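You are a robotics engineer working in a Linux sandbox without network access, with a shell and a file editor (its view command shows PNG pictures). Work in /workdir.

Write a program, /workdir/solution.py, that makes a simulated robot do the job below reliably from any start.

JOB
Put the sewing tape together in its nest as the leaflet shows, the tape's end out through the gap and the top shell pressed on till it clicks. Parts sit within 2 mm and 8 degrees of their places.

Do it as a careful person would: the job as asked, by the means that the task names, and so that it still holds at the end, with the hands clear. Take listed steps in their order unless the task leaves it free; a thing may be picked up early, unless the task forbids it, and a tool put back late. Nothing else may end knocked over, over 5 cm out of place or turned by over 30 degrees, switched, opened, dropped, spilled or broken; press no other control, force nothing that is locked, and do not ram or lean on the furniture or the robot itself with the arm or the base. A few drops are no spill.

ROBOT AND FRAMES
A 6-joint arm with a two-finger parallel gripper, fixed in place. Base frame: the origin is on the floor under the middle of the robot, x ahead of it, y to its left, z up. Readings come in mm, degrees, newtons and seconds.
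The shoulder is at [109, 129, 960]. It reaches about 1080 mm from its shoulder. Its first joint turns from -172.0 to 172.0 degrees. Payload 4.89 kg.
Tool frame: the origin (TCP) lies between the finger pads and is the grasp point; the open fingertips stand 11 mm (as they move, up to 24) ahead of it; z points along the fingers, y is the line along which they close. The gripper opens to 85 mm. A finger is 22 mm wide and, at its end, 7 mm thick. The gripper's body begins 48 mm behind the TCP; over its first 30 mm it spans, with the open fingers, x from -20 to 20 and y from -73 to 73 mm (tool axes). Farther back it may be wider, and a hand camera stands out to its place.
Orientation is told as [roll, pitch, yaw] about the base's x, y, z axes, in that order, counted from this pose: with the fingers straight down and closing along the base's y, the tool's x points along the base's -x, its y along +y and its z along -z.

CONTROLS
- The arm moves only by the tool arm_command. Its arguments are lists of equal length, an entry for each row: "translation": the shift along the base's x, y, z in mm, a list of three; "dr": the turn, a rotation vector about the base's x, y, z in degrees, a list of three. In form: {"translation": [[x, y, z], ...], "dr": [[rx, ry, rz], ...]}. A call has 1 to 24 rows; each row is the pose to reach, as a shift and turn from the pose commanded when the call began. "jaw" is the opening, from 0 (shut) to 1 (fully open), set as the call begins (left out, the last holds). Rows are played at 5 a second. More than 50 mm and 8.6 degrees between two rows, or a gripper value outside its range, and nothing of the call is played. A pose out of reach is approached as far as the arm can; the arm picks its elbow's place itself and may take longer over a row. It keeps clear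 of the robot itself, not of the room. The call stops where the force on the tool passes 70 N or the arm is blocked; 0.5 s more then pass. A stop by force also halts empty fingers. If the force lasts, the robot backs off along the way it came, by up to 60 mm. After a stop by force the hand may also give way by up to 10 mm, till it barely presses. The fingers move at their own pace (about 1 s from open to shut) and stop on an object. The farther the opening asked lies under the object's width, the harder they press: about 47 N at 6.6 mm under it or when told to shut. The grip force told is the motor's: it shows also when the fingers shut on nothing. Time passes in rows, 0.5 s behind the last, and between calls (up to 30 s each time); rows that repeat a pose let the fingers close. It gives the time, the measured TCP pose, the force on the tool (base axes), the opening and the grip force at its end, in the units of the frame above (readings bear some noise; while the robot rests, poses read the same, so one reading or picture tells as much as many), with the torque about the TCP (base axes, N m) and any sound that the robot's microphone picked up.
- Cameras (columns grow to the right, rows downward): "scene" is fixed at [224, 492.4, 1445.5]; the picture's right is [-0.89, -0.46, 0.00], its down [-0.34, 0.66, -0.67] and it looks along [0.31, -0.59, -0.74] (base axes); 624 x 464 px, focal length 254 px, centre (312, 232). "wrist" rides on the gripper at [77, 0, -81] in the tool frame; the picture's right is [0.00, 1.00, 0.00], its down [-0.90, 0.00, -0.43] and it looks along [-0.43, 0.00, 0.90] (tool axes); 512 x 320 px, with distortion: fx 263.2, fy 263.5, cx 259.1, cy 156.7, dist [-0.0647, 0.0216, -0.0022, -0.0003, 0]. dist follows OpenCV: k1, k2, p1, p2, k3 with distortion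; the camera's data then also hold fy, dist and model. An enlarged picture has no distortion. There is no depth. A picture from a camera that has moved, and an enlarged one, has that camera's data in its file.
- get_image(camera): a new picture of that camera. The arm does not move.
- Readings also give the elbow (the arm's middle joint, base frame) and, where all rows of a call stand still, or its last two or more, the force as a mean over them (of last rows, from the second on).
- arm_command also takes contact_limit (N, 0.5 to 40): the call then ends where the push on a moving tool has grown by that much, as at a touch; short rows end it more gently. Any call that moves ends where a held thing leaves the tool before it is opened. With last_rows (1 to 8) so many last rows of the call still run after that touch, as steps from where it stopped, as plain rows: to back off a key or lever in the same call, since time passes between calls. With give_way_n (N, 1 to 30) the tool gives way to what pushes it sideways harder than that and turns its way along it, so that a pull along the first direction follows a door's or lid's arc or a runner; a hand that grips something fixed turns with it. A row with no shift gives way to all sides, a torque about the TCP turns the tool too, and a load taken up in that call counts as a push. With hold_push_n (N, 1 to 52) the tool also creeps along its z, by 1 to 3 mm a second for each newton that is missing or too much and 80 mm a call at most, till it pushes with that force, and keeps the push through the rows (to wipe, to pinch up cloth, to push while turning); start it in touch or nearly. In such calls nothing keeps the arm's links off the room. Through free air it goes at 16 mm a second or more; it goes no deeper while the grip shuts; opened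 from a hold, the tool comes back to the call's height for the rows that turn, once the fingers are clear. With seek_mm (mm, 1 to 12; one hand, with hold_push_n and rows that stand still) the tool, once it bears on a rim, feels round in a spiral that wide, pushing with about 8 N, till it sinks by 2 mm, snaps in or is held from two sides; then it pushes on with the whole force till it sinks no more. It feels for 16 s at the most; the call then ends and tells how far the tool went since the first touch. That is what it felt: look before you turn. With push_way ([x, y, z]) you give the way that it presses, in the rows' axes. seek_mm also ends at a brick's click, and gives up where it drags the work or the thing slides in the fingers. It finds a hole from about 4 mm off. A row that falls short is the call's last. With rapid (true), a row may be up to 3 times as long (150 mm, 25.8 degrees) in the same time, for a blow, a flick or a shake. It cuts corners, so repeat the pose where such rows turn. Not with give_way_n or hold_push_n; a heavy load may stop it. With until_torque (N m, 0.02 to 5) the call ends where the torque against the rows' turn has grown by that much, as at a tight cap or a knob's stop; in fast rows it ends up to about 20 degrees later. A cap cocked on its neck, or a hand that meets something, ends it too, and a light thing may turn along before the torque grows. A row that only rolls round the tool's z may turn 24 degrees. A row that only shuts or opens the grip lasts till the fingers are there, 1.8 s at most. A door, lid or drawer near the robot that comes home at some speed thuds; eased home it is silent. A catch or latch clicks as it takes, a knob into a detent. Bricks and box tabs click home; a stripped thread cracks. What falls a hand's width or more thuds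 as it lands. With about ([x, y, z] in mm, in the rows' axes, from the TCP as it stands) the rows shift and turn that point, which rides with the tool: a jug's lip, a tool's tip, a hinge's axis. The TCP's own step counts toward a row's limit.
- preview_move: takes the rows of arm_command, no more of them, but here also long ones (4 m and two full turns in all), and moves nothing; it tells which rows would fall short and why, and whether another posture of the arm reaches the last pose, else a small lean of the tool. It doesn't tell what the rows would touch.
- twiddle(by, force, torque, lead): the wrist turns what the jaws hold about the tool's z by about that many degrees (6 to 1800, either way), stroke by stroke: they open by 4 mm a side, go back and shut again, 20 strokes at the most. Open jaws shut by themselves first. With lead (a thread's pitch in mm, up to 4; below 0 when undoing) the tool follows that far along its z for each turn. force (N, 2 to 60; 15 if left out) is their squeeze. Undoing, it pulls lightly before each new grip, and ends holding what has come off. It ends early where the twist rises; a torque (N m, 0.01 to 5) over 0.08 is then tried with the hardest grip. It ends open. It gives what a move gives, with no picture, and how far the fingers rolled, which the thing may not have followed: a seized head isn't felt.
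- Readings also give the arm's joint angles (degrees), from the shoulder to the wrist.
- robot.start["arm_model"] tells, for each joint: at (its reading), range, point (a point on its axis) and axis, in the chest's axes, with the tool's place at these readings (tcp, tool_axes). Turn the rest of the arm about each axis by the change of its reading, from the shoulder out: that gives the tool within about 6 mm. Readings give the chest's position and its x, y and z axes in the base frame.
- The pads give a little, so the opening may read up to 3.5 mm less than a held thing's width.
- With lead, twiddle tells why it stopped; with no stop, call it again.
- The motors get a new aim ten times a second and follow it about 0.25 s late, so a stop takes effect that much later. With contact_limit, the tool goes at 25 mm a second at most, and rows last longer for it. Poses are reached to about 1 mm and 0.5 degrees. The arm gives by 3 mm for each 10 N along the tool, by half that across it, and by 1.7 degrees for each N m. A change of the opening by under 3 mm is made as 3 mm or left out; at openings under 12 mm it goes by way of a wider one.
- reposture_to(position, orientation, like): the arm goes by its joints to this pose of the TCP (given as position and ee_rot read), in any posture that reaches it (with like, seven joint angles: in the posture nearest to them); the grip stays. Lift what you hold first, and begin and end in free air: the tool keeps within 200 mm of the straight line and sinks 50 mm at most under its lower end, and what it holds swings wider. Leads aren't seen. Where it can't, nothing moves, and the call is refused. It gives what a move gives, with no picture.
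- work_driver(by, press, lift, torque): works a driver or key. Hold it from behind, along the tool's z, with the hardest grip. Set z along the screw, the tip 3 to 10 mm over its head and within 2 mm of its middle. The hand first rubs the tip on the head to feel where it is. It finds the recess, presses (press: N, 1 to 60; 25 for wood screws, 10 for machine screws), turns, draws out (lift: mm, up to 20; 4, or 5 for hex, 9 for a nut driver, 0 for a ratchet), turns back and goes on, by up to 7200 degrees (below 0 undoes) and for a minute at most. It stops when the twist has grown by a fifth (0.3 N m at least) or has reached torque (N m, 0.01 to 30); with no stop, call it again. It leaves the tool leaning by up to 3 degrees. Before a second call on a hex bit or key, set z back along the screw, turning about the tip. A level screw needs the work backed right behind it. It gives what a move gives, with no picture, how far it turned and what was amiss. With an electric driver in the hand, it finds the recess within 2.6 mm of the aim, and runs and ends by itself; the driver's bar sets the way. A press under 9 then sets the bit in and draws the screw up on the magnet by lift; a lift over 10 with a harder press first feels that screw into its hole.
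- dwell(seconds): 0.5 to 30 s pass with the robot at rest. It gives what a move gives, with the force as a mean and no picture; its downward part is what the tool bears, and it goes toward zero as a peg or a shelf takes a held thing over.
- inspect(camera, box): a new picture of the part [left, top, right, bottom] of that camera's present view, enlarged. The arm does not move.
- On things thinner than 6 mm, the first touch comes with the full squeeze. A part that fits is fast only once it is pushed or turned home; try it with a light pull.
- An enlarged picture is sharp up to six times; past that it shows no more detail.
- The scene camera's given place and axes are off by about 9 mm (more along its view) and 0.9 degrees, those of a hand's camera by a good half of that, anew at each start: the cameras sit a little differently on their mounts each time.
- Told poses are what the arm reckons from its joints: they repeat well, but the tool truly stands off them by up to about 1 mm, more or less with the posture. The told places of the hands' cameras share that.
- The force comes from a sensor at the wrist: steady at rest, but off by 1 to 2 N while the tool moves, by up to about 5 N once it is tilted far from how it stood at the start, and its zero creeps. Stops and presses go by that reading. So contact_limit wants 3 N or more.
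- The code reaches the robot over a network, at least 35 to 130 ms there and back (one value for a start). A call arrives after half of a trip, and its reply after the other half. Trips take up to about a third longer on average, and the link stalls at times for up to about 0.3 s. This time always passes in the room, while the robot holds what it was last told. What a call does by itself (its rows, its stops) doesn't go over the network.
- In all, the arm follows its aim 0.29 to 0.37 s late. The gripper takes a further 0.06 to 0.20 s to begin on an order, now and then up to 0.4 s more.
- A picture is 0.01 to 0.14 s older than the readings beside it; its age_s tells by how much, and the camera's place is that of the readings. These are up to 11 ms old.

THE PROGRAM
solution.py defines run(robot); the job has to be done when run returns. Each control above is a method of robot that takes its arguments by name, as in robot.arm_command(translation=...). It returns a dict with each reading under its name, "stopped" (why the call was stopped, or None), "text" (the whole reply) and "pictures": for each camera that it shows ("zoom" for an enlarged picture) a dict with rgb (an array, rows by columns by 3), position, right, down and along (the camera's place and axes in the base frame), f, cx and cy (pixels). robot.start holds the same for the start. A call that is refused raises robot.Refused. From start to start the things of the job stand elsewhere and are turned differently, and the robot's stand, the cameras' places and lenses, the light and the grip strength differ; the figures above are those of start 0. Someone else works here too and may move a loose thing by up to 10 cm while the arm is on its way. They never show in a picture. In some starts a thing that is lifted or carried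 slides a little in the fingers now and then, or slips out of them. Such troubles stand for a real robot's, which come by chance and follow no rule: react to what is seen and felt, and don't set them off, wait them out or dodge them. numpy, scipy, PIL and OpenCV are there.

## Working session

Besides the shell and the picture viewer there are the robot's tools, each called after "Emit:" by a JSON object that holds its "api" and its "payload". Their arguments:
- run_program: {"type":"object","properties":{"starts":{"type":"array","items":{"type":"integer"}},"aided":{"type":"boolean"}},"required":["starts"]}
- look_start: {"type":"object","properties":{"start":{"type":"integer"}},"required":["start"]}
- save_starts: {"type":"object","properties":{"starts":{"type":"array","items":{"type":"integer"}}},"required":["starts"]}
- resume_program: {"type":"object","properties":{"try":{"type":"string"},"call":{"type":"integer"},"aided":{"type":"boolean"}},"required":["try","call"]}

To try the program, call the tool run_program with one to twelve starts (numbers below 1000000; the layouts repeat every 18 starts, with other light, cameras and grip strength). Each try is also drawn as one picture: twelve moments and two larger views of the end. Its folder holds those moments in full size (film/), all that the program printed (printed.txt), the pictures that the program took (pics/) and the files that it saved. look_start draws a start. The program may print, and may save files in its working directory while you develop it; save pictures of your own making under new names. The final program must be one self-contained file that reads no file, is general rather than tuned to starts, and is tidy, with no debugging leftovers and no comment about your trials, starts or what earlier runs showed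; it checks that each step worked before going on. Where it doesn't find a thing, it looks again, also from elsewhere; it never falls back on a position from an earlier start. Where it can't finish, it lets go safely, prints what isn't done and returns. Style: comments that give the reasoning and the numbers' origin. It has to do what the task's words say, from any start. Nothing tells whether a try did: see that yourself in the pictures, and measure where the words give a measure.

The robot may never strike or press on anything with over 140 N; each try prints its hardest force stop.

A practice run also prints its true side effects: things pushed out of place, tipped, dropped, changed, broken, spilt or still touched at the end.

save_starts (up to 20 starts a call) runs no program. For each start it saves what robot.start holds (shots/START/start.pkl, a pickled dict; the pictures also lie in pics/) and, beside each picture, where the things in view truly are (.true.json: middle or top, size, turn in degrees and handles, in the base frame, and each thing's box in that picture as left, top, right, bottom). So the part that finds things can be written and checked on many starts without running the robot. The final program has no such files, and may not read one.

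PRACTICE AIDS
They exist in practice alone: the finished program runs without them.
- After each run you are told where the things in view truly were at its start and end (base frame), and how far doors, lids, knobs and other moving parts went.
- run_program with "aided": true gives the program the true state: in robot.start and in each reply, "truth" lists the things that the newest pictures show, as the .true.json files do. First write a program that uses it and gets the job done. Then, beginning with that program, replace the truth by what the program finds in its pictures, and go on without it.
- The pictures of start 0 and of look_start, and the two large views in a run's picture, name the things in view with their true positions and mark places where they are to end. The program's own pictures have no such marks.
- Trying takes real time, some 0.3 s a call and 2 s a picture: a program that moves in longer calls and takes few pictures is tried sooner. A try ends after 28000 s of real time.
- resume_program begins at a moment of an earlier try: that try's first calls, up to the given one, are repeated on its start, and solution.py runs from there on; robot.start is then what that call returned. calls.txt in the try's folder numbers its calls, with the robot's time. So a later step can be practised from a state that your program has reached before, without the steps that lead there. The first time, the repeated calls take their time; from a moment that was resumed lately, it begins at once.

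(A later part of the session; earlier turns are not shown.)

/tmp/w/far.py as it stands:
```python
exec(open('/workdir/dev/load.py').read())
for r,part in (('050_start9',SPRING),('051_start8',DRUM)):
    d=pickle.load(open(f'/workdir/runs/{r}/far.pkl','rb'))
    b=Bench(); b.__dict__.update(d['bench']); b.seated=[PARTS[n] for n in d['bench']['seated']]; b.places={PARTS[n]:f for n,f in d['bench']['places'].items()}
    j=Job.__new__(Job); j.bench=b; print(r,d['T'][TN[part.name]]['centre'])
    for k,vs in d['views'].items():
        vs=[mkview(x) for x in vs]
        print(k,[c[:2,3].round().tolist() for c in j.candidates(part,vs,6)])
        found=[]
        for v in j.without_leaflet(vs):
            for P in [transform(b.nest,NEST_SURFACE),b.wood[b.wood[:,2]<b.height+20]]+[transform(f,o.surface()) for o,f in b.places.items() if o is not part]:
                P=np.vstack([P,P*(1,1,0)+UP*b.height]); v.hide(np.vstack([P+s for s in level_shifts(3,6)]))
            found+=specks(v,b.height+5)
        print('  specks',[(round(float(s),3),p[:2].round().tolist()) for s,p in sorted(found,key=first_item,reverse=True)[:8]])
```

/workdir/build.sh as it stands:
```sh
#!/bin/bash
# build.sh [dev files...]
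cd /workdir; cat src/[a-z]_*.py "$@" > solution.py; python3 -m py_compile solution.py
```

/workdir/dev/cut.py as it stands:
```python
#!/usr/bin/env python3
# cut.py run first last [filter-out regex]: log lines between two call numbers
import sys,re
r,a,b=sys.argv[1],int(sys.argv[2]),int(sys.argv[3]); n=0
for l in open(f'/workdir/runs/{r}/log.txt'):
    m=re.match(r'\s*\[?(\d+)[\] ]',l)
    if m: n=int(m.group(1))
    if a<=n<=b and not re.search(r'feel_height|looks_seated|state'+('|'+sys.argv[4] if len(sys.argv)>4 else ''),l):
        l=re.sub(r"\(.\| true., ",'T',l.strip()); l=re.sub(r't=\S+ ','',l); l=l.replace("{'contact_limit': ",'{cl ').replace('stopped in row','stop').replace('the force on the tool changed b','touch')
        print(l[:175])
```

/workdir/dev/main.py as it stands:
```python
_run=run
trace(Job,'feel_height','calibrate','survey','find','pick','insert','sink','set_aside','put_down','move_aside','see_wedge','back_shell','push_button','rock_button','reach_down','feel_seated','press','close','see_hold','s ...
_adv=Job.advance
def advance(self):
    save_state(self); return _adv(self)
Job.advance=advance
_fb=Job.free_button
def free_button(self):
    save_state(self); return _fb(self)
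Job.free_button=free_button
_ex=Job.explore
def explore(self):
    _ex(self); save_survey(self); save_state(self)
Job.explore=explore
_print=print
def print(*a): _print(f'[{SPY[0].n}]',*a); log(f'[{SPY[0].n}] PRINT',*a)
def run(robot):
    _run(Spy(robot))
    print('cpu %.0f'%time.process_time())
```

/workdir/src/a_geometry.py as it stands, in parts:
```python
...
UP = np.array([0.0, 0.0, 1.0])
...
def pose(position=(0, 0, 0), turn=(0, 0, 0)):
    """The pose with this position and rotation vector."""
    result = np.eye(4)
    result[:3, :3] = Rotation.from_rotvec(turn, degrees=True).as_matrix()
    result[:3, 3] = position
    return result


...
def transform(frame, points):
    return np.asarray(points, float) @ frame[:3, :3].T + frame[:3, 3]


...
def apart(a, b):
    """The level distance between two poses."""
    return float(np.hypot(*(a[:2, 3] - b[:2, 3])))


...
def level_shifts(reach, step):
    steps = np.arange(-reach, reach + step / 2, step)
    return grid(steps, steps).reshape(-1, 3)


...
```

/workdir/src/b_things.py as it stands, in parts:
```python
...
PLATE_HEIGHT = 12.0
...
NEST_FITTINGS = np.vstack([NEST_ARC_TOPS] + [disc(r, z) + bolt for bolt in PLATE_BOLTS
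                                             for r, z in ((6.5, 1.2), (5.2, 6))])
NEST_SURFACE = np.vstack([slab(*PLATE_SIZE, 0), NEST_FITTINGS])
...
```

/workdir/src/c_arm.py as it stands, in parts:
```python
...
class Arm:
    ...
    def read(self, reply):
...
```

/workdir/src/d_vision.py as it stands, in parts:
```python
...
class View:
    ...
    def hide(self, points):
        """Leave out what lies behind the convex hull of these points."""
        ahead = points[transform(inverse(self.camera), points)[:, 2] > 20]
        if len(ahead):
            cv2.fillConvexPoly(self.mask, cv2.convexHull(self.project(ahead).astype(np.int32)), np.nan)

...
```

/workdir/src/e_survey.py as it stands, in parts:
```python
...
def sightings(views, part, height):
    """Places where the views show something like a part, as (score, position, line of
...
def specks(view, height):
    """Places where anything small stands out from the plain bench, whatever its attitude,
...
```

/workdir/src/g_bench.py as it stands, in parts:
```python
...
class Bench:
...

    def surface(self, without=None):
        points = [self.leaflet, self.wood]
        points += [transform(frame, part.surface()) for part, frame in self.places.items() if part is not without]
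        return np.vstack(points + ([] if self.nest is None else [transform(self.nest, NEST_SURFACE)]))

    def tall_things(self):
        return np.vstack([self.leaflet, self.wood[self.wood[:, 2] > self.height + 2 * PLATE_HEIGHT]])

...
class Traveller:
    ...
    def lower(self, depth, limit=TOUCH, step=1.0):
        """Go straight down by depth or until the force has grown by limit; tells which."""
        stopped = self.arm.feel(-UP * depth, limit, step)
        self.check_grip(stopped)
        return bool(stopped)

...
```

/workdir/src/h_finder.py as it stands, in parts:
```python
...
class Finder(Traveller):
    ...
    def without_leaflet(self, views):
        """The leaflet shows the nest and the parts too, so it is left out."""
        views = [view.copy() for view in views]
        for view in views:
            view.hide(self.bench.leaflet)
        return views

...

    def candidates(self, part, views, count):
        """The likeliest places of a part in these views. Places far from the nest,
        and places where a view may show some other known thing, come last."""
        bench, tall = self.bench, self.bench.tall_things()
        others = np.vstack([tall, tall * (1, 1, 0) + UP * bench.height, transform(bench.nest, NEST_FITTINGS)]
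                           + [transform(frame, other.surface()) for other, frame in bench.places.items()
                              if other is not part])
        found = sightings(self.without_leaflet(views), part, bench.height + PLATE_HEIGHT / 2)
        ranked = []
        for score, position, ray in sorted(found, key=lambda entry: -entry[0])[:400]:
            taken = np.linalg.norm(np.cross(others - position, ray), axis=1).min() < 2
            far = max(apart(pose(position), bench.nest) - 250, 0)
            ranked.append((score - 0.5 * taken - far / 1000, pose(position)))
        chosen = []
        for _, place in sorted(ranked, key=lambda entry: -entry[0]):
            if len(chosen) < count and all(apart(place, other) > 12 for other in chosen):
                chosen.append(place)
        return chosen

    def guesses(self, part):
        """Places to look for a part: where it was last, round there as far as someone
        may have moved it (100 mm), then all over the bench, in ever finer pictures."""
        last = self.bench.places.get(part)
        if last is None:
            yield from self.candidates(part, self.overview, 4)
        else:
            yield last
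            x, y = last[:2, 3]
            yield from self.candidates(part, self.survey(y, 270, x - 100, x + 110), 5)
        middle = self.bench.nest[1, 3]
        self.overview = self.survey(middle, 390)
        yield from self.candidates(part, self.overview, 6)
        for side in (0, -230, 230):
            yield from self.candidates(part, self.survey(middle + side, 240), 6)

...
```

```bash
cd /workdir && python3 - <<'EOF'
def sub(f,a,b):
    s=open(f).read(); assert s.count(a)==1,(f,a,s.count(a)); open(f,'w').write(s.replace(a,b))
s=open('src/h_finder.py').read()
i=s.index("    def candidates("); j=s.index("    def guesses(")
s=s[:i]+'''    def by_outline(self, part, views):
        """Places, as (score, position), where the views show something like the upright part.
        Those where a view may show some other known thing score lower."""
        bench, tall = self.bench, self.bench.tall_things()
        others = np.vstack([tall, tall * (1, 1, 0) + UP * bench.height, transform(bench.nest, NEST_FITTINGS)]
                           + bench.other_parts(part))
        found = sightings(self.without_leaflet(views), part, bench.height + PLATE_HEIGHT / 2)
        return [(score - 0.5 * (np.linalg.norm(np.cross(others - position, ray), axis=1).min() < 2), position)
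                for score, position, ray in sorted(found, key=first_item, reverse=True)[:400]]

    def by_contrast(self, part, views):
        """Places, as (score, position), where something unknown lies on the bench."""
        bench, found = self.bench, []
        board = bench.wood[bench.wood[:, 2] < bench.height + 2 * PLATE_HEIGHT]
        for view in self.without_leaflet(views):
            for top in [transform(bench.nest, NEST_SURFACE), board] + bench.other_parts(part):
                body = np.vstack([top, top * (1, 1, 0) + UP * bench.height])
                view.hide(np.vstack([body + margin for margin in level_shifts(3, 6)]))
            found += specks(view, bench.height + part.radius)
        return found

    def candidates(self, part, views, count):
        """The likeliest places of a part in these views, upright or fallen. Places far
        from the nest come last."""
        def best(found, number):
            chosen = []
            for _, position in sorted(found, key=lambda entry: farness(entry[1]) - entry[0]):
                if len(chosen) < number and all(apart(pose(position), other) > 12 for other in chosen):
                    chosen.append(pose(position))
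            return chosen

        def farness(position):
            return max(apart(pose(position), self.bench.nest) - 250, 0) / 1000

        upright = best(self.by_outline(part, views), count)
        yield from upright[:1]
        yield from best(self.by_contrast(part, views), 2)
        yield from upright[1:]

'''+s[j:]
open('src/h_finder.py','w').write(s)
sub('src/g_bench.py',"""    def surface(self, without=None):
        points = [self.leaflet, self.wood]
        points += [transform(frame, part.surface()) for part, frame in self.places.items() if part is not without]
        return np.vstack(points + ([] if self.nest is None else [transform(self.nest, NEST_SURFACE)]))
""","""    def other_parts(self, without):
        return [transform(frame, part.surface()) for part, frame in self.places.items() if part is not without]

    def surface(self, without=None):
        \"\"\"Points on the tops of all known things.\"\"\"
        nest = [] if self.nest is None else [transform(self.nest, NEST_SURFACE)]
        return np.vstack([self.leaflet, self.wood] + nest + self.other_parts(without))
""")
EOF
sed -i 's/for c in j.candidates(part,vs,6)\]/for c in j.candidates(part,vs,4)]/' /tmp/w/far.py; python3 /tmp/w/far.py | grep -v specks; ./build.sh dev/hook.py dev/main.py
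```

```text
050_start9 [623.0, 122.0, 734.0]
270 [[776.0, 193.0], [624.0, 122.0], [662.0, 254.0], [756.0, 166.0], [703.0, 231.0], [427.0, 86.0]]
390 [[786.0, 271.0], [624.0, 122.0], [924.0, 196.0], [809.0, 271.0], [715.0, 272.0], [758.0, 271.0]]
051_start8 [640.0, 63.0, 740.0]
270 [[639.0, 63.0], [644.0, 60.0], [498.0, 220.0], [760.0, 176.0], [560.0, 162.0], [784.0, 239.0]]
390 [[646.0, 63.0], [644.0, 60.0], [692.0, -18.0], [824.0, 196.0], [922.0, 233.0], [760.0, 174.0]]
```

Emit:
{"api": "run_program", "payload": {"starts": [1,14,15,16,17,13,7,20], "aided": true}}

```text
start 1: the program ran to its end; ended at 743 s after 439 calls; force stops 0; side effects: none; picture: runs/052_start1/film.png
truly, at the start (base frame, mm): lower tape shell middle [660.0, 48.0, 740.0], turned -105.0 degrees; spring drum middle [610.0, 148.0, 734.0], turned 63.0 degrees; tape spool middle [525.0, 178.0, 737.0], turned -96.0 degrees; brake ring middle [897.0, 128.0, 751.0], turned 34.0 degrees; button spring middle [642.0, 230.0, 733.0], turned -96.0 degrees; rewind button middle [515.0, 108.0, 735.0], turned 54.0 degrees; top tape shell middle [611.0, 285.0, 738.0], turned -80.0 degrees; small parts board middle [892.0, 90.0, 741.0], turned 34.0 degrees; sewing tape leaflet middle [767.0, 439.0, 863.0], turned 1.0 degrees
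truly, at the end (base frame, mm): lower tape shell middle [711.0, 173.0, 752.0], turned 1.0 degrees; tape spool middle [711.0, 161.0, 751.0], turned 1.0 degrees; rewind button middle [711.0, 169.0, 765.0], turned 25.0 degrees; top tape shell middle [711.0, 170.0, 757.0], turned 1.0 degrees; small parts board middle [892.0, 90.0, 741.0], turned 34.0 degrees; sewing tape leaflet middle [767.0, 439.0, 863.0], turned 1.0 degrees; press ram middle [1127.0, 227.0, 797.0], turned 0.0 degrees
[153] the lower shell does not go in; trying again
[170] the lower shell slipped out of the fingers; trying again
[313] the brake ring slipped out of the fingers; trying again
[438] The sewing tape is put together and its top shell has clicked.
[439] cpu 66

start 14: the program ran to its end; ended at 497 s after 294 calls; force stops 0; side effects: none; picture: runs/052_start14/film.png
truly, at the start (base frame, mm): lower tape shell middle [701.0, 27.0, 740.0], turned 111.0 degrees; spring drum middle [569.0, 122.0, 734.0], turned -97.0 degrees; tape spool middle [587.0, 259.0, 737.0], turned -9.0 degrees; brake ring middle [919.0, 185.0, 751.0], turned 11.0 degrees; rewind button middle [568.0, 6.0, 735.0], turned 97.0 degrees; top tape shell middle [669.0, 274.0, 738.0], turned 23.0 degrees
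truly, at the end (base frame, mm): lower tape shell middle [710.0, 174.0, 752.0], turned 0.0 degrees; tape spool middle [710.0, 163.0, 751.0], turned 1.0 degrees; rewind button middle [710.0, 171.0, 765.0], turned 21.0 degrees; top tape shell middle [710.0, 170.0, 757.0], turned -1.0 degrees; small parts board middle [900.0, 152.0, 741.0], turned 11.0 degrees; sewing tape leaflet middle [684.0, 431.0, 863.0], turned -1.0 degrees; press ram middle [1127.0, 227.0, 797.0], turned 0.0 degrees; eyelet die middle [1127.0, 165.0, 754.0], turned 0.0 degrees
[293] The sewing tape is put together and its top shell has clicked.
[294] cpu 57

start 15: the program ran to its end; ended at 562 s after 314 calls; force stops 0; side effects: none; picture: runs/052_start15/film.png
truly, at the start (base frame, mm): lower tape shell middle [666.0, 141.0, 740.0], turned 127.0 degrees; tape spool middle [555.0, 168.0, 737.0], turned 122.0 degrees; brake ring middle [850.0, 287.0, 751.0], turned 9.0 degrees; top tape shell middle [439.0, 274.0, 738.0], turned 3.0 degrees; door lever middle [139.0, 772.0, 1021.0], turned to -0.0 degrees (shut 0.0, open 40.0); light switch rocker middle [500.0, 733.0, 1193.0], turned to 7.0 degrees (shut -7.0, open 7.0)
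truly, at the end (base frame, mm): lower tape shell middle [661.0, 274.0, 752.0], turned 0.0 degrees; tape spool middle [660.0, 262.0, 751.0], turned -2.0 degrees; rewind button middle [661.0, 270.0, 765.0], turned -137.0 degrees; top tape shell middle [661.0, 270.0, 757.0], turned 0.0 degrees; small parts board middle [829.0, 256.0, 741.0], turned 9.0 degrees; sewing tape leaflet middle [751.0, 512.0, 863.0], turned -5.0 degrees; press ram middle [1077.0, 327.0, 797.0], turned 0.0 degrees; eyelet die middle [1077.0, 265.0, 754.0], turned 0.0 degrees
truly, parts that move: door lever turns from 0 (shut) to 40 (open) degrees: -0 at the start, -0 to -0 on the way, -0 at the end; light switch rocker turns from -7 (shut) to 7 (open) degrees: 7 at the start, 7 to 7 on the way, 7 at the end
[313] The sewing tape is put together and its top shell has clicked.
[314] cpu 47

start 16: the program ran to its end; ended at 540 s after 315 calls; force stops 0; side effects: none; picture: runs/052_start16/film.png
truly, at the start (base frame, mm): lower tape shell middle [595.0, 102.0, 740.0], turned -142.0 degrees; spring drum middle [703.0, 361.0, 734.0], turned -151.0 degrees; tape spool middle [493.0, 263.0, 737.0], turned 160.0 degrees; rewind button middle [791.0, 360.0, 735.0], turned 169.0 degrees; top tape shell middle [686.0, 140.0, 738.0], turned -8.0 degrees; door lever middle [189.0, 772.0, 1021.0], turned to -0.0 degrees (shut 0.0, open 40.0)
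truly, at the end (base frame, mm): lower tape shell middle [710.0, 274.0, 752.0], turned 2.0 degrees; tape spool middle [711.0, 263.0, 751.0], turned 1.0 degrees; rewind button middle [711.0, 270.0, 765.0], turned -72.0 degrees; top tape shell middle [711.0, 270.0, 757.0], turned 0.0 degrees; small parts board middle [867.0, 239.0, 741.0], turned -4.0 degrees; sewing tape leaflet middle [688.0, 538.0, 863.0], turned 8.0 degrees; press ram middle [1127.0, 327.0, 797.0], turned 0.0 degrees
truly, parts that move: door lever turns from 0 (shut) to 40 (open) degrees: -0 at the start, -0 to -0 on the way, -0 at the end
[314] The sewing tape is put together and its top shell has clicked.
[315] cpu 62

start 17: the program ran to its end; ended at 603 s after 372 calls; force stops 0; side effects: none; picture: runs/052_start17/film.png
truly, at the start (base frame, mm): lower tape shell middle [646.0, 11.0, 740.0], turned -172.0 degrees; spring drum middle [964.0, 15.0, 734.0], turned 130.0 degrees; tape spool middle [792.0, 10.0, 737.0], turned 156.0 degrees; top tape shell middle [576.0, 180.0, 738.0], turned -138.0 degrees
truly, at the end (base frame, mm): lower tape shell middle [710.0, 124.0, 752.0], turned 0.0 degrees; tape spool middle [710.0, 113.0, 751.0], turned -1.0 degrees; rewind button middle [711.0, 120.0, 765.0], turned 155.0 degrees; top tape shell middle [710.0, 120.0, 757.0], turned 0.0 degrees; small parts board middle [887.0, 137.0, 741.0], turned -15.0 degrees; sewing tape leaflet middle [661.0, 408.0, 863.0], turned 9.0 degrees; press ram middle [1127.0, 177.0, 797.0], turned 0.0 degrees
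truly, parts that move: light switch rocker turns from -7 (shut) to 7 (open) degrees: 7 at the start, 7 to 7 on the way, 7 at the end
[163] the fingers did not close on the lower shell; trying again
[371] The sewing tape is put together and its top shell has clicked.
[372] cpu 56

start 13: the program ran to its end; ended at 866 s after 498 calls; force stops 0; side effects: none; picture: runs/052_start13/film.png
truly, at the start (base frame, mm): lower tape shell middle [687.0, 371.0, 740.0], turned 32.0 degrees; spring drum middle [813.0, 102.0, 734.0], turned 86.0 degrees; tape spool middle [458.0, 270.0, 737.0], turned -2.0 degrees; button spring middle [613.0, 255.0, 745.0], turned 147.0 degrees; rewind button middle [740.0, 158.0, 747.0], turned -96.0 degrees; top tape shell middle [755.0, 170.0, 738.0], turned -56.0 degrees; small parts board middle [835.0, 326.0, 741.0], turned -36.0 degrees
truly, at the end (base frame, mm): lower tape shell middle [661.0, 274.0, 752.0], turned 0.0 degrees; tape spool middle [661.0, 262.0, 751.0], turned 1.0 degrees; rewind button middle [661.0, 270.0, 765.0], turned 121.0 degrees; top tape shell middle [661.0, 270.0, 757.0], turned 0.0 degrees; small parts board middle [835.0, 326.0, 741.0], turned -36.0 degrees; sewing tape leaflet middle [668.0, 549.0, 863.0], turned -7.0 degrees; press ram middle [1077.0, 327.0, 797.0], turned 0.0 degrees
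[497] The sewing tape is put together and its top shell has clicked.
[498] cpu 57

start 7: the program ran to its end; ended at 566 s after 326 calls; force stops 0; side effects: none; picture: runs/052_start7/film.png
truly, at the start (base frame, mm): lower tape shell middle [757.0, 64.0, 740.0], turned 128.0 degrees; tape spool middle [660.0, 116.0, 737.0], turned -41.0 degrees; brake ring middle [992.0, 186.0, 751.0], turned 27.0 degrees; button spring middle [796.0, 312.0, 733.0], turned -55.0 degrees; rewind button middle [843.0, 111.0, 747.0], turned -83.0 degrees; top tape shell middle [851.0, 78.0, 738.0], turned -46.0 degrees
truly, at the end (base frame, mm): lower tape shell middle [811.0, 224.0, 752.0], turned 0.0 degrees; tape spool middle [811.0, 212.0, 751.0], turned 1.0 degrees; rewind button middle [811.0, 220.0, 765.0], turned -11.0 degrees; top tape shell middle [811.0, 220.0, 757.0], turned 0.0 degrees; small parts board middle [982.0, 150.0, 741.0], turned 27.0 degrees; sewing tape leaflet middle [773.0, 469.0, 863.0], turned 6.0 degrees; press ram middle [1227.0, 277.0, 797.0], turned 0.0 degrees; eyelet die middle [1227.0, 215.0, 754.0], turned 0.0 degrees
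[325] The sewing tape is put together and its top shell has clicked.
[326] cpu 56

start 20: the program ran to its end; ended at 560 s after 321 calls; force stops 0; side effects: none; picture: runs/052_start20/film.png
truly, at the start (base frame, mm): lower tape shell middle [758.0, 9.0, 740.0], turned 180.0 degrees; spring drum middle [767.0, 257.0, 734.0], turned 31.0 degrees; tape spool middle [598.0, 229.0, 737.0], turned -109.0 degrees; brake ring middle [906.0, 253.0, 751.0], turned 11.0 degrees; rewind button middle [1052.0, 158.0, 735.0], turned 137.0 degrees; top tape shell middle [590.0, 86.0, 738.0], turned 176.0 degrees
truly, at the end (base frame, mm): lower tape shell middle [760.0, 174.0, 752.0], turned 1.0 degrees; tape spool middle [760.0, 163.0, 751.0], turned 2.0 degrees; rewind button middle [761.0, 170.0, 765.0], turned -117.0 degrees; top tape shell middle [761.0, 170.0, 757.0], turned 0.0 degrees; small parts board middle [887.0, 221.0, 741.0], turned 11.0 degrees; sewing tape leaflet middle [808.0, 437.0, 863.0], turned -9.0 degrees; press ram middle [1177.0, 227.0, 797.0], turned 0.0 degrees
[158] the spool slipped out of the fingers; trying again
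[320] The sewing tape is put together and its top shell has clicked.
[321] cpu 56
```

```bash
cd /workdir && python3 dev/cut.py 052_start1 90 108 'rec48|rec1' | cut -c1-165; python3 dev/sum.py 052_start17 | head -4 | cut -c1-200; python3 dev/cut.py 052_start17 60 166 '^[0-9]' | cut -c1-165
```

```text
90 rows=9  -> [656.3, 48.0, 793.0] [-0.1, -0.1, -14.3] F=[0.2, -0.3, -0.3] gap=60.1 g=0.1
[90] > confirm lower shell
[92] #22 confirm lower shell [656.48  48.27 730.29] yaw 165.7 slant 0.0 match 0.69 T[660.0, 48.0, 740.0], [730.0, 751.0], -105.0, 0)
[92] #23 confirm lower shell [656.52  48.5  730.28] yaw 165.7 slant 0.4 match 0.89 T[660.0, 48.0, 740.0], [730.0, 751.0], -105.0, 0)
93 rows=2  -> [656.5, 48.0, 774.0] [-0.1, -0.1, -14.4] F=[0.0, 0.3, 0.3] gap=60.1 g=0.1
[93] > reach_down lower shell
94 rows=20 {cl 3.5} -> [656.4, 47.7, 749.3] [-0.1, -0.1, -14.4] F=[0.5, -0.4, 1.2] gap=60.1 g=0.7 stop 20: touch
95 rows=3  -> [656.2, 47.8, 751.9] [-0.1, -0.1, -14.4] F=[-0.5, 0.4, -0.2] gap=60.1 g=0.1
[95] < reach_down 0.47
96 rows=4 {'jaw': 0.588} -> [656.2, 47.8, 752.0] [-0.1, -0.1, -14.4] F=[-0.2, 0.4, 0.0] gap=54.1 g=19.2
97 rows=6 {cl 15} -> [657.2, 47.8, 767.0] [-0.1, -0.1, -14.4] F=[0.2, -0.5, -0.6] gap=54.1 g=19.4
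[97] > insert lower shell
98 rows=18  -> [710.3, 217.7, 775.5] [-0.1, 0.1, 89.9] F=[-0.5, 0.0, 0.2] gap=53.5 g=19.2
[98] > see_hold
[100] #24 see_hold lower shell [710.41 217.41 753.62] yaw -90.0 slant 1.1 match 0.96 T[710.0, 222.0, 763.0], [752.0, 774.0], -5.0, 1)
[100] #25 see_hold lower shell [710.41 217.98 752.83] yaw -90.0 slant 1.2 match 0.94 T[710.0, 222.0, 763.0], [752.0, 774.0], -5.0, 1)
[100] > see_stack
[102] #26 see_stack  [710.86 169.63 742.03] yaw -89.8 slant 0.0 match 0.94
103 rows=5  -> [710.8, 169.9, 774.6] [-0.1, 0.0, 90.4] F=[0.1, 0.2, 0.2] gap=53.5 g=18.7
[103] > sink
104 rows=12 {cl 3.5} -> [711.0, 169.7, 766.3] [-0.1, 0.0, 90.4] F=[0.2, -0.6, 0.6] gap=53.5 g=19.2 stop 12: touch
105 rows=4 {cl 8} -> [711.0, 169.7, 766.3] [-0.2, 0.0, 90.4] F=[-1.4, -0.5, 7.4] gap=53.5 g=19.6
[105] < sink False
106 rows=2  -> [711.0, 169.7, 766.3] [-0.1, 0.0, 90.4] F=[-0.6, -0.4, 2.7] gap=53.5 g=19.0
107 rows=2  -> [711.1, 169.7, 766.3] [-0.1, 0.0, 90.4] F=[-0.4, -0.2, 2.5] gap=53.5 g=19.0
[107] > sink
108 rows=4 {cl 3.5} -> [711.1, 169.7, 766.3] [-0.1, 0.0, 90.4] F=[0.2, -0.2, 1.2] gap=53.5 g=18.8 stop 4: touchy
052_start17 SURVEY SURVEY cf0.88 dz0.37 [163 the fingers did not close on the lower shell] cf0.82 dz0.41 
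  175  shell: hold0.89 hold0.91 st0.89 in proud0.4 cf0.97 dz0.06 
  204 g drum: hold0.98 hold0.98 st0.94 st0.92 in proud0.0 cf0.94 dz0.33 
  233 spool: hold0.86 hold0.90 st0.93 st0.71 in proud0.43 cf0.71 dz0.0 
60 rows=4  -> [709.9, 130.9, 793.7] [0.1, -0.1, 0.3] F=[-0.2, -0.4, 0.4] gap=0.0 g=39.3
61 rows=24 {cl 3.5} -> [710.0, 131.3, 765.5] [0.1, -0.1, 0.3] F=[0.1, 0.6, 0.6] gap=0.0 g=39.5 stop 17: touch
62 rows=2  -> [710.0, 131.2, 789.4] [0.1, -0.2, 0.3] F=[0.0, 0.7, -0.3] gap=0.0 g=39.6
[62] > see_wedge
[62] > find top shell
63 rows=6  -> [639.4, 181.8, 802.5] [-0.1, 11.5, 0.3] F=[-0.2, -0.1, -1.1] gap=0.0 g=39.5
[65] #5 rec1 top shell [575.85 179.54 728.92] yaw 0.0 slant 0.3 match 0.99 T[576.0, 180.0, 738.0], [730.0, 746.0], -138.0, 0)
[65] #6 rec1 top shell [576.35 180.68 734.22] yaw -0.0 slant 0.1 match 0.15 T[576.0, 180.0, 738.0], [730.0, 746.0], -138.0, 0)
[67] #7 see_wedge  [563.86 213.4  740.88] yaw -0.0 slant 0.3 match 0.15
[67] < see_wedge False
[67] > find lower shell
68 rows=9  -> [711.0, 17.7, 804.8] [-0.1, 11.5, 0.3] F=[0.0, 0.5, -1.0] gap=0.0 g=39.0
[70] #8 rec1 lower shell [646.28  13.55 729.63] yaw 0.0 slant 0.0 match 0.90 T[646.0, 11.0, 740.0], [730.0, 751.0], -172.0, 0)
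[70] #9 rec1 lower shell [647.16  13.76 734.28] yaw 0.0 slant 0.0 match 0.26 T[646.0, 11.0, 740.0], [730.0, 751.0], -172.0, 0)
[70] > find spring drum
71 rows=15  -> [967.0, -47.8, 798.2] [-0.1, 11.4, -89.7] F=[0.2, 0.2, 0.6] gap=0.0 g=39.2
[73] #10 rec1 spring drum [963.79  14.05 729.2 ] yaw -0.0 slant 0.0 match 0.82 T[964.0, 15.0, 734.0], [730.0, 738.0], 130.0, 0)
[73] #11 rec1 spring drum [963.84  14.05 734.09] yaw -0.0 slant 0.0 match 0.81 T[964.0, 15.0, 734.0], [730.0, 738.0], 130.0, 0)
[73] > find spool
74 rows=8  -> [794.2, -59.2, 801.1] [-0.1, 11.4, -89.7] F=[0.0, 0.0, 0.4] gap=0.0 g=39.3
[76] #12 rec1 spool [775.56  -7.17 749.38] yaw 0.0 slant 0.0 match 0.00 T[710.0, 3.0, 737.0], [730.0, 744.0], 156.0, 0)
[76] #13 rec1 spool [794.25   5.5  735.38] yaw 0.0 slant 0.0 match 0.00 T[710.0, 3.0, 737.0], [730.0, 744.0], 156.0, 0)
[76] #14 rec48 spool [790.58 -12.68 732.49] yaw -45.0 slant 25.0 match 0.00 T[710.0, 3.0, 737.0], [730.0, 744.0], 156.0, 0)
77 rows=4  -> [793.9, -57.1, 817.8] [-0.1, 11.4, -89.7] F=[0.1, -0.9, -0.3] gap=0.0 g=39.7
[79] #15 rec1 spool [800.29 -11.96 754.98] yaw 0.0 slant 0.0 match 0.00 T[710.0, 3.0, 737.0], [730.0, 744.0], 156.0, 0)
[79] #16 rec1 spool [787.5    3.   752.68] yaw 0.0 slant 0.0 match 0.00 T[710.0, 3.0, 737.0], [730.0, 744.0], 156.0, 0)
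[79] #17 rec48 spool [798.88  -6.12 753.29] yaw -75.0 slant 25.0 match 0.00 T[710.0, 3.0, 737.0], [730.0, 744.0], 156.0, 0)
80 rows=11  -> [693.6, 188.2, 817.7] [0.1, 11.7, -89.7] F=[-0.2, -0.6, -0.1] gap=0.0 g=39.0
[82] #18 rec1 spool [691.72 254.97 726.68] yaw 0.0 slant 0.0 match 0.49 T[710.0, 3.0, 737.0], [730.0, 744.0], 156.0, 0)
[82] #19 rec1 spool [691.87 254.86 752.6 ] yaw -0.0 slant 0.0 match 0.19 T[710.0, 3.0, 737.0], [730.0, 744.0], 156.0, 0)
[82] #20 rec48 spool [691.24 259.44 731.4 ] yaw -73.7 slant 19.3 match 0.46 T[710.0, 3.0, 737.0], [730.0, 744.0], 156.0, 0)
83 rows=9 {'jaw': 1.0} -> [693.6, 188.2, 817.6] [0.1, 11.7, -89.7] F=[-0.4, -0.7, 0.0] gap=84.8 g=0.1
84 rows=6  -> [693.2, 254.4, 784.5] [0.3, 0.0, -89.6] F=[-0.1, 0.1, 0.5] gap=84.8 g=0.0
[86] #21 rec1 spool [691.81 254.73 721.89] yaw 0.0 slant 1.5 match 0.46 T[710.0, 3.0, 737.0], [730.0, 744.0], 156.0, 0)
[86] #22 rec1 spool [692.55 258.91 725.55] yaw -72.4 slant 16.6 match 0.22 T[710.0, 3.0, 737.0], [730.0, 744.0], 156.0, 0)
87 rows=8  -> [743.8, 94.4, 801.2] [-0.2, 11.5, -89.7] F=[0.2, -0.1, -0.1] gap=84.8 g=0.3
[89] #23 rec1 spool [721.64 149.82 750.33] yaw 0.0 slant 0.0 match 0.17 T[710.0, 3.0, 737.0], [730.0, 744.0], 156.0, 0)
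[89] #24 rec1 spool [744.02 155.99 736.25] yaw -0.0 slant 0.0 match 0.08 T[710.0, 3.0, 737.0], [730.0, 744.0], 156.0, 0)
[89] #25 rec48 spool [739.22 146.29 761.65] yaw -135.1 slant 22.0 match 0.24 T[710.0, 3.0, 737.0], [730.0, 744.0], 156.0, 0)
90 rows=6  -> [752.1, 22.6, 801.2] [-0.1, 11.4, -89.7] F=[0.1, 0.2, 0.3] gap=84.8 g=0.1
[92] #26 rec1 spool [751.01  81.7  733.23] yaw -0.0 slant 0.0 match 0.15 T[710.0, 3.0, 737.0], [730.0, 744.0], 156.0, 0)
[92] #27 rec1 spool [750.81  81.52 734.61] yaw 0.0 slant 0.0 match 0.13 T[710.0, 3.0, 737.0], [730.0, 744.0], 156.0, 0)
[92] #28 rec48 spool [742.16  94.94 762.3 ] yaw 166.0 slant 22.4 match 0.24 T[710.0, 3.0, 737.0], [730.0, 744.0], 156.0, 0)
93 rows=9  -> [933.5, 106.6, 801.8] [-0.2, 11.4, -89.7] F=[-0.3, -0.3, -0.1] gap=84.8 g=0.0
[95] #29 rec1 spool [929.48 164.   727.75] yaw -0.0 slant 0.0 match 0.13 T[710.0, 3.0, 737.0], [730.0, 744.0], 156.0, 0)
[95] #30 rec1 spool [929.09 165.82 734.65] yaw 0.0 slant 0.0 match 0.14 T[710.0, 3.0, 737.0], [730.0, 744.0], 156.0, 0)
[95] #31 rec48 spool [924.42 153.72 729.64] yaw -30.4 slant 29.4 match 0.17 T[710.0, 3.0, 737.0], [730.0, 744.0], 156.0, 0)
[95] > survey
96 rows=24  -> [528.8, 131.2, 964.6] [-0.2, 11.5, 88.6] F=[-0.4, 0.4, -0.2] gap=84.8 g=0.0
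97 rows=11  -> [370.6, 141.6, 1028.1] [0.1, 11.6, 158.5] F=[0.3, -0.3, 0.5] gap=84.8 g=0.0
104 rows=7  -> [510.2, 141.5, 1028.2] [0.1, 11.6, 158.5] F=[-0.3, -0.3, 0.6] gap=84.8 g=0.1
111 rows=7  -> [649.3, 141.6, 1028.5] [0.1, 11.6, 158.5] F=[-0.4, 0.4, 0.7] gap=84.8 g=0.0
118 rows=7  -> [789.2, 141.3, 1028.1] [0.1, 11.6, 158.5] F=[-0.4, 0.2, 0.4] gap=84.8 g=0.1
125 rows=7  -> [928.4, 141.0, 1028.8] [0.1, 11.6, 158.5] F=[-0.7, 0.0, 0.7] gap=84.8 g=0.0
132 rows=6  -> [969.7, 179.9, 984.1] [0.2, 32.9, 158.9] F=[0.1, -0.2, 2.7] gap=84.8 g=0.1
139 rows=15  -> [655.9, 32.5, 801.7] [-0.1, 11.4, 144.0] F=[0.1, 0.6, 0.0] gap=84.8 g=0.1
[141] #32 rec1 spool [707.1   -4.3  729.22] yaw -0.0 slant 0.1 match 0.94 T[710.0, 3.0, 737.0], [730.0, 744.0], 156.0, 0)
[141] #33 rec1 spool [707.15  -4.23 734.34] yaw -0.0 slant 0.1 match 0.46 T[710.0, 3.0, 737.0], [730.0, 744.0], 156.0, 0)
[141] > find brake ring
142 rows=11  -> [863.9, 194.3, 795.8] [0.0, 11.4, 144.0] F=[-0.3, -0.4, 0.5] gap=84.8 g=0.0
[144] #34 rec1 brake ring [918.64 157.33 749.45] yaw -0.0 slant 0.1 match 0.94 T[918.0, 157.0, 751.0], [749.0, 753.0], -15.0, 0)
[144] #35 rec1 brake ring [920.37 156.77 736.38] yaw 0.0 slant 0.0 match 0.24 T[918.0, 157.0, 751.0], [749.0, 753.0], -15.0, 0)
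[144] > find button spring
145 rows=10  -> [638.3, 289.0, 797.8] [-0.1, 11.5, 144.0] F=[-0.1, 0.5, 1.0] gap=84.8 g=0.0
[147] #36 rec1 button spring [692.26 255.38 731.62] yaw -0.0 slant 0.1 match 1.00 T[692.0, 256.0, 733.0], [730.0, 737.0], 8.0, 0)
[147] #37 rec1 button spring [692.24 255.35 734.54] yaw 180.0 slant 0.1 match 1.00 T[692.0, 256.0, 733.0], [730.0, 737.0], 8.0, 0)
[147] > find rewind button
148 rows=10  -> [867.1, 283.8, 798.7] [0.0, 11.4, 144.0] F=[0.0, -0.1, 0.3] gap=84.8 g=0.0
[150] #38 rec1 rewind button [921.54 250.38 729.41] yaw 0.0 slant 0.1 match 0.95 T[921.0, 251.0, 735.0], [730.0, 739.0], 108.0, 0)
[150] #39 rec1 rewind button [921.48 250.3  734.01] yaw -0.0 slant 0.0 match 0.89 T[921.0, 251.0, 735.0], [730.0, 739.0], 108.0, 0)
[150] > find lower shell
151 rows=14  -> [593.6, 49.6, 799.4] [-0.1, 11.4, 144.0] F=[0.3, 0.3, 0.8] gap=84.8 g=0.0
[153] #40 rec1 lower shell [646.05  14.14 729.33] yaw 0.0 slant 0.0 match 0.93 T[646.0, 11.0, 740.0], [730.0, 751.0], -172.0, 0)
[153] #41 rec1 lower shell [646.05  14.12 729.02] yaw 98.1 slant 0.0 match 0.92 T[646.0, 11.0, 740.0], [730.0, 751.0], -172.0, 0)
[153] > pick lower shell
154 rows=5 {'jaw': 0.706} -> [593.7, 49.7, 799.3] [0.0, 11.4, 144.0] F=[-0.1, 0.4, 0.7] gap=60.1 g=0.1
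155 rows=24  -> [644.1, 15.6, 791.3] [0.1, 0.4, -39.0] F=[0.0, 0.4, -0.5] gap=60.1 g=0.0
156 rows=3  -> [646.3, 14.1, 791.6] [0.1, 0.1, -46.8] F=[-0.2, 0.1, 0.3] gap=60.1 g=0.1
[156] > confirm lower shell
[158] #42 confirm lower shell [646.09  14.19 728.9 ] yaw 98.1 slant 0.0 match 0.76 T[646.0, 11.0, 740.0], [730.0, 751.0], -172.0, 0)
[158] #43 confirm lower shell [646.02  14.53 729.33] yaw 98.1 slant 0.5 match 0.88 T[646.0, 11.0, 740.0], [730.0, 751.0], -172.0, 0)
159 rows=5  -> [646.2, 14.3, 772.7] [0.1, 0.2, -61.7] F=[0.0, -0.6, 0.0] gap=60.1 g=0.0
[159] > reach_down lower shell
160 rows=20 {cl 3.5} -> [646.2, 14.3, 748.6] [0.1, 0.1, -61.7] F=[0.1, 0.2, 0.6] gap=60.1 g=0.1 stop 19: touch
161 rows=4  -> [646.1, 14.1, 754.5] [0.1, 0.1, -61.7] F=[-0.1, 0.1, -0.2] gap=60.1 g=0.0
[161] < reach_down 0.37
162 rows=4 {'jaw': 0.588} -> [647.7, 14.3, 758.5] [0.6, -0.1, -61.7] F=[-1.2, 0.2, 3.0] gap=50.4 g=0.6 stop 4: the held thing left the tool; th
163 rows=4 {'jaw': 0.706} -> [647.4, 14.4, 758.0] [0.6, -0.1, -61.7] F=[0.1, -0.2, 0.4] gap=60.3 g=0.3
[163] ! pick: the fingers did not close on the lower shell
[163] PRINT the fingers did not close on the lower shell; trying again
[163] > find lower shell
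164 rows=6  -> [677.2, -40.9, 798.2] [-0.1, 11.7, -61.7] F=[-0.6, 0.0, -0.2] gap=60.3 g=0.0
[166] #44 rec1 lower shell [653.24  17.03 729.47] yaw 0.0 slant 0.0 match 0.93 T[654.0, 14.0, 740.0], [730.0, 751.0], -172.0, 0)
[166] #45 rec1 lower shell [651.2   15.89 728.6 ] yaw 98.1 slant 0.0 match 0.26 T[654.0, 14.0, 740.0], [730.0, 751.0], -172.0, 0)
[166] > pick lower shell
```

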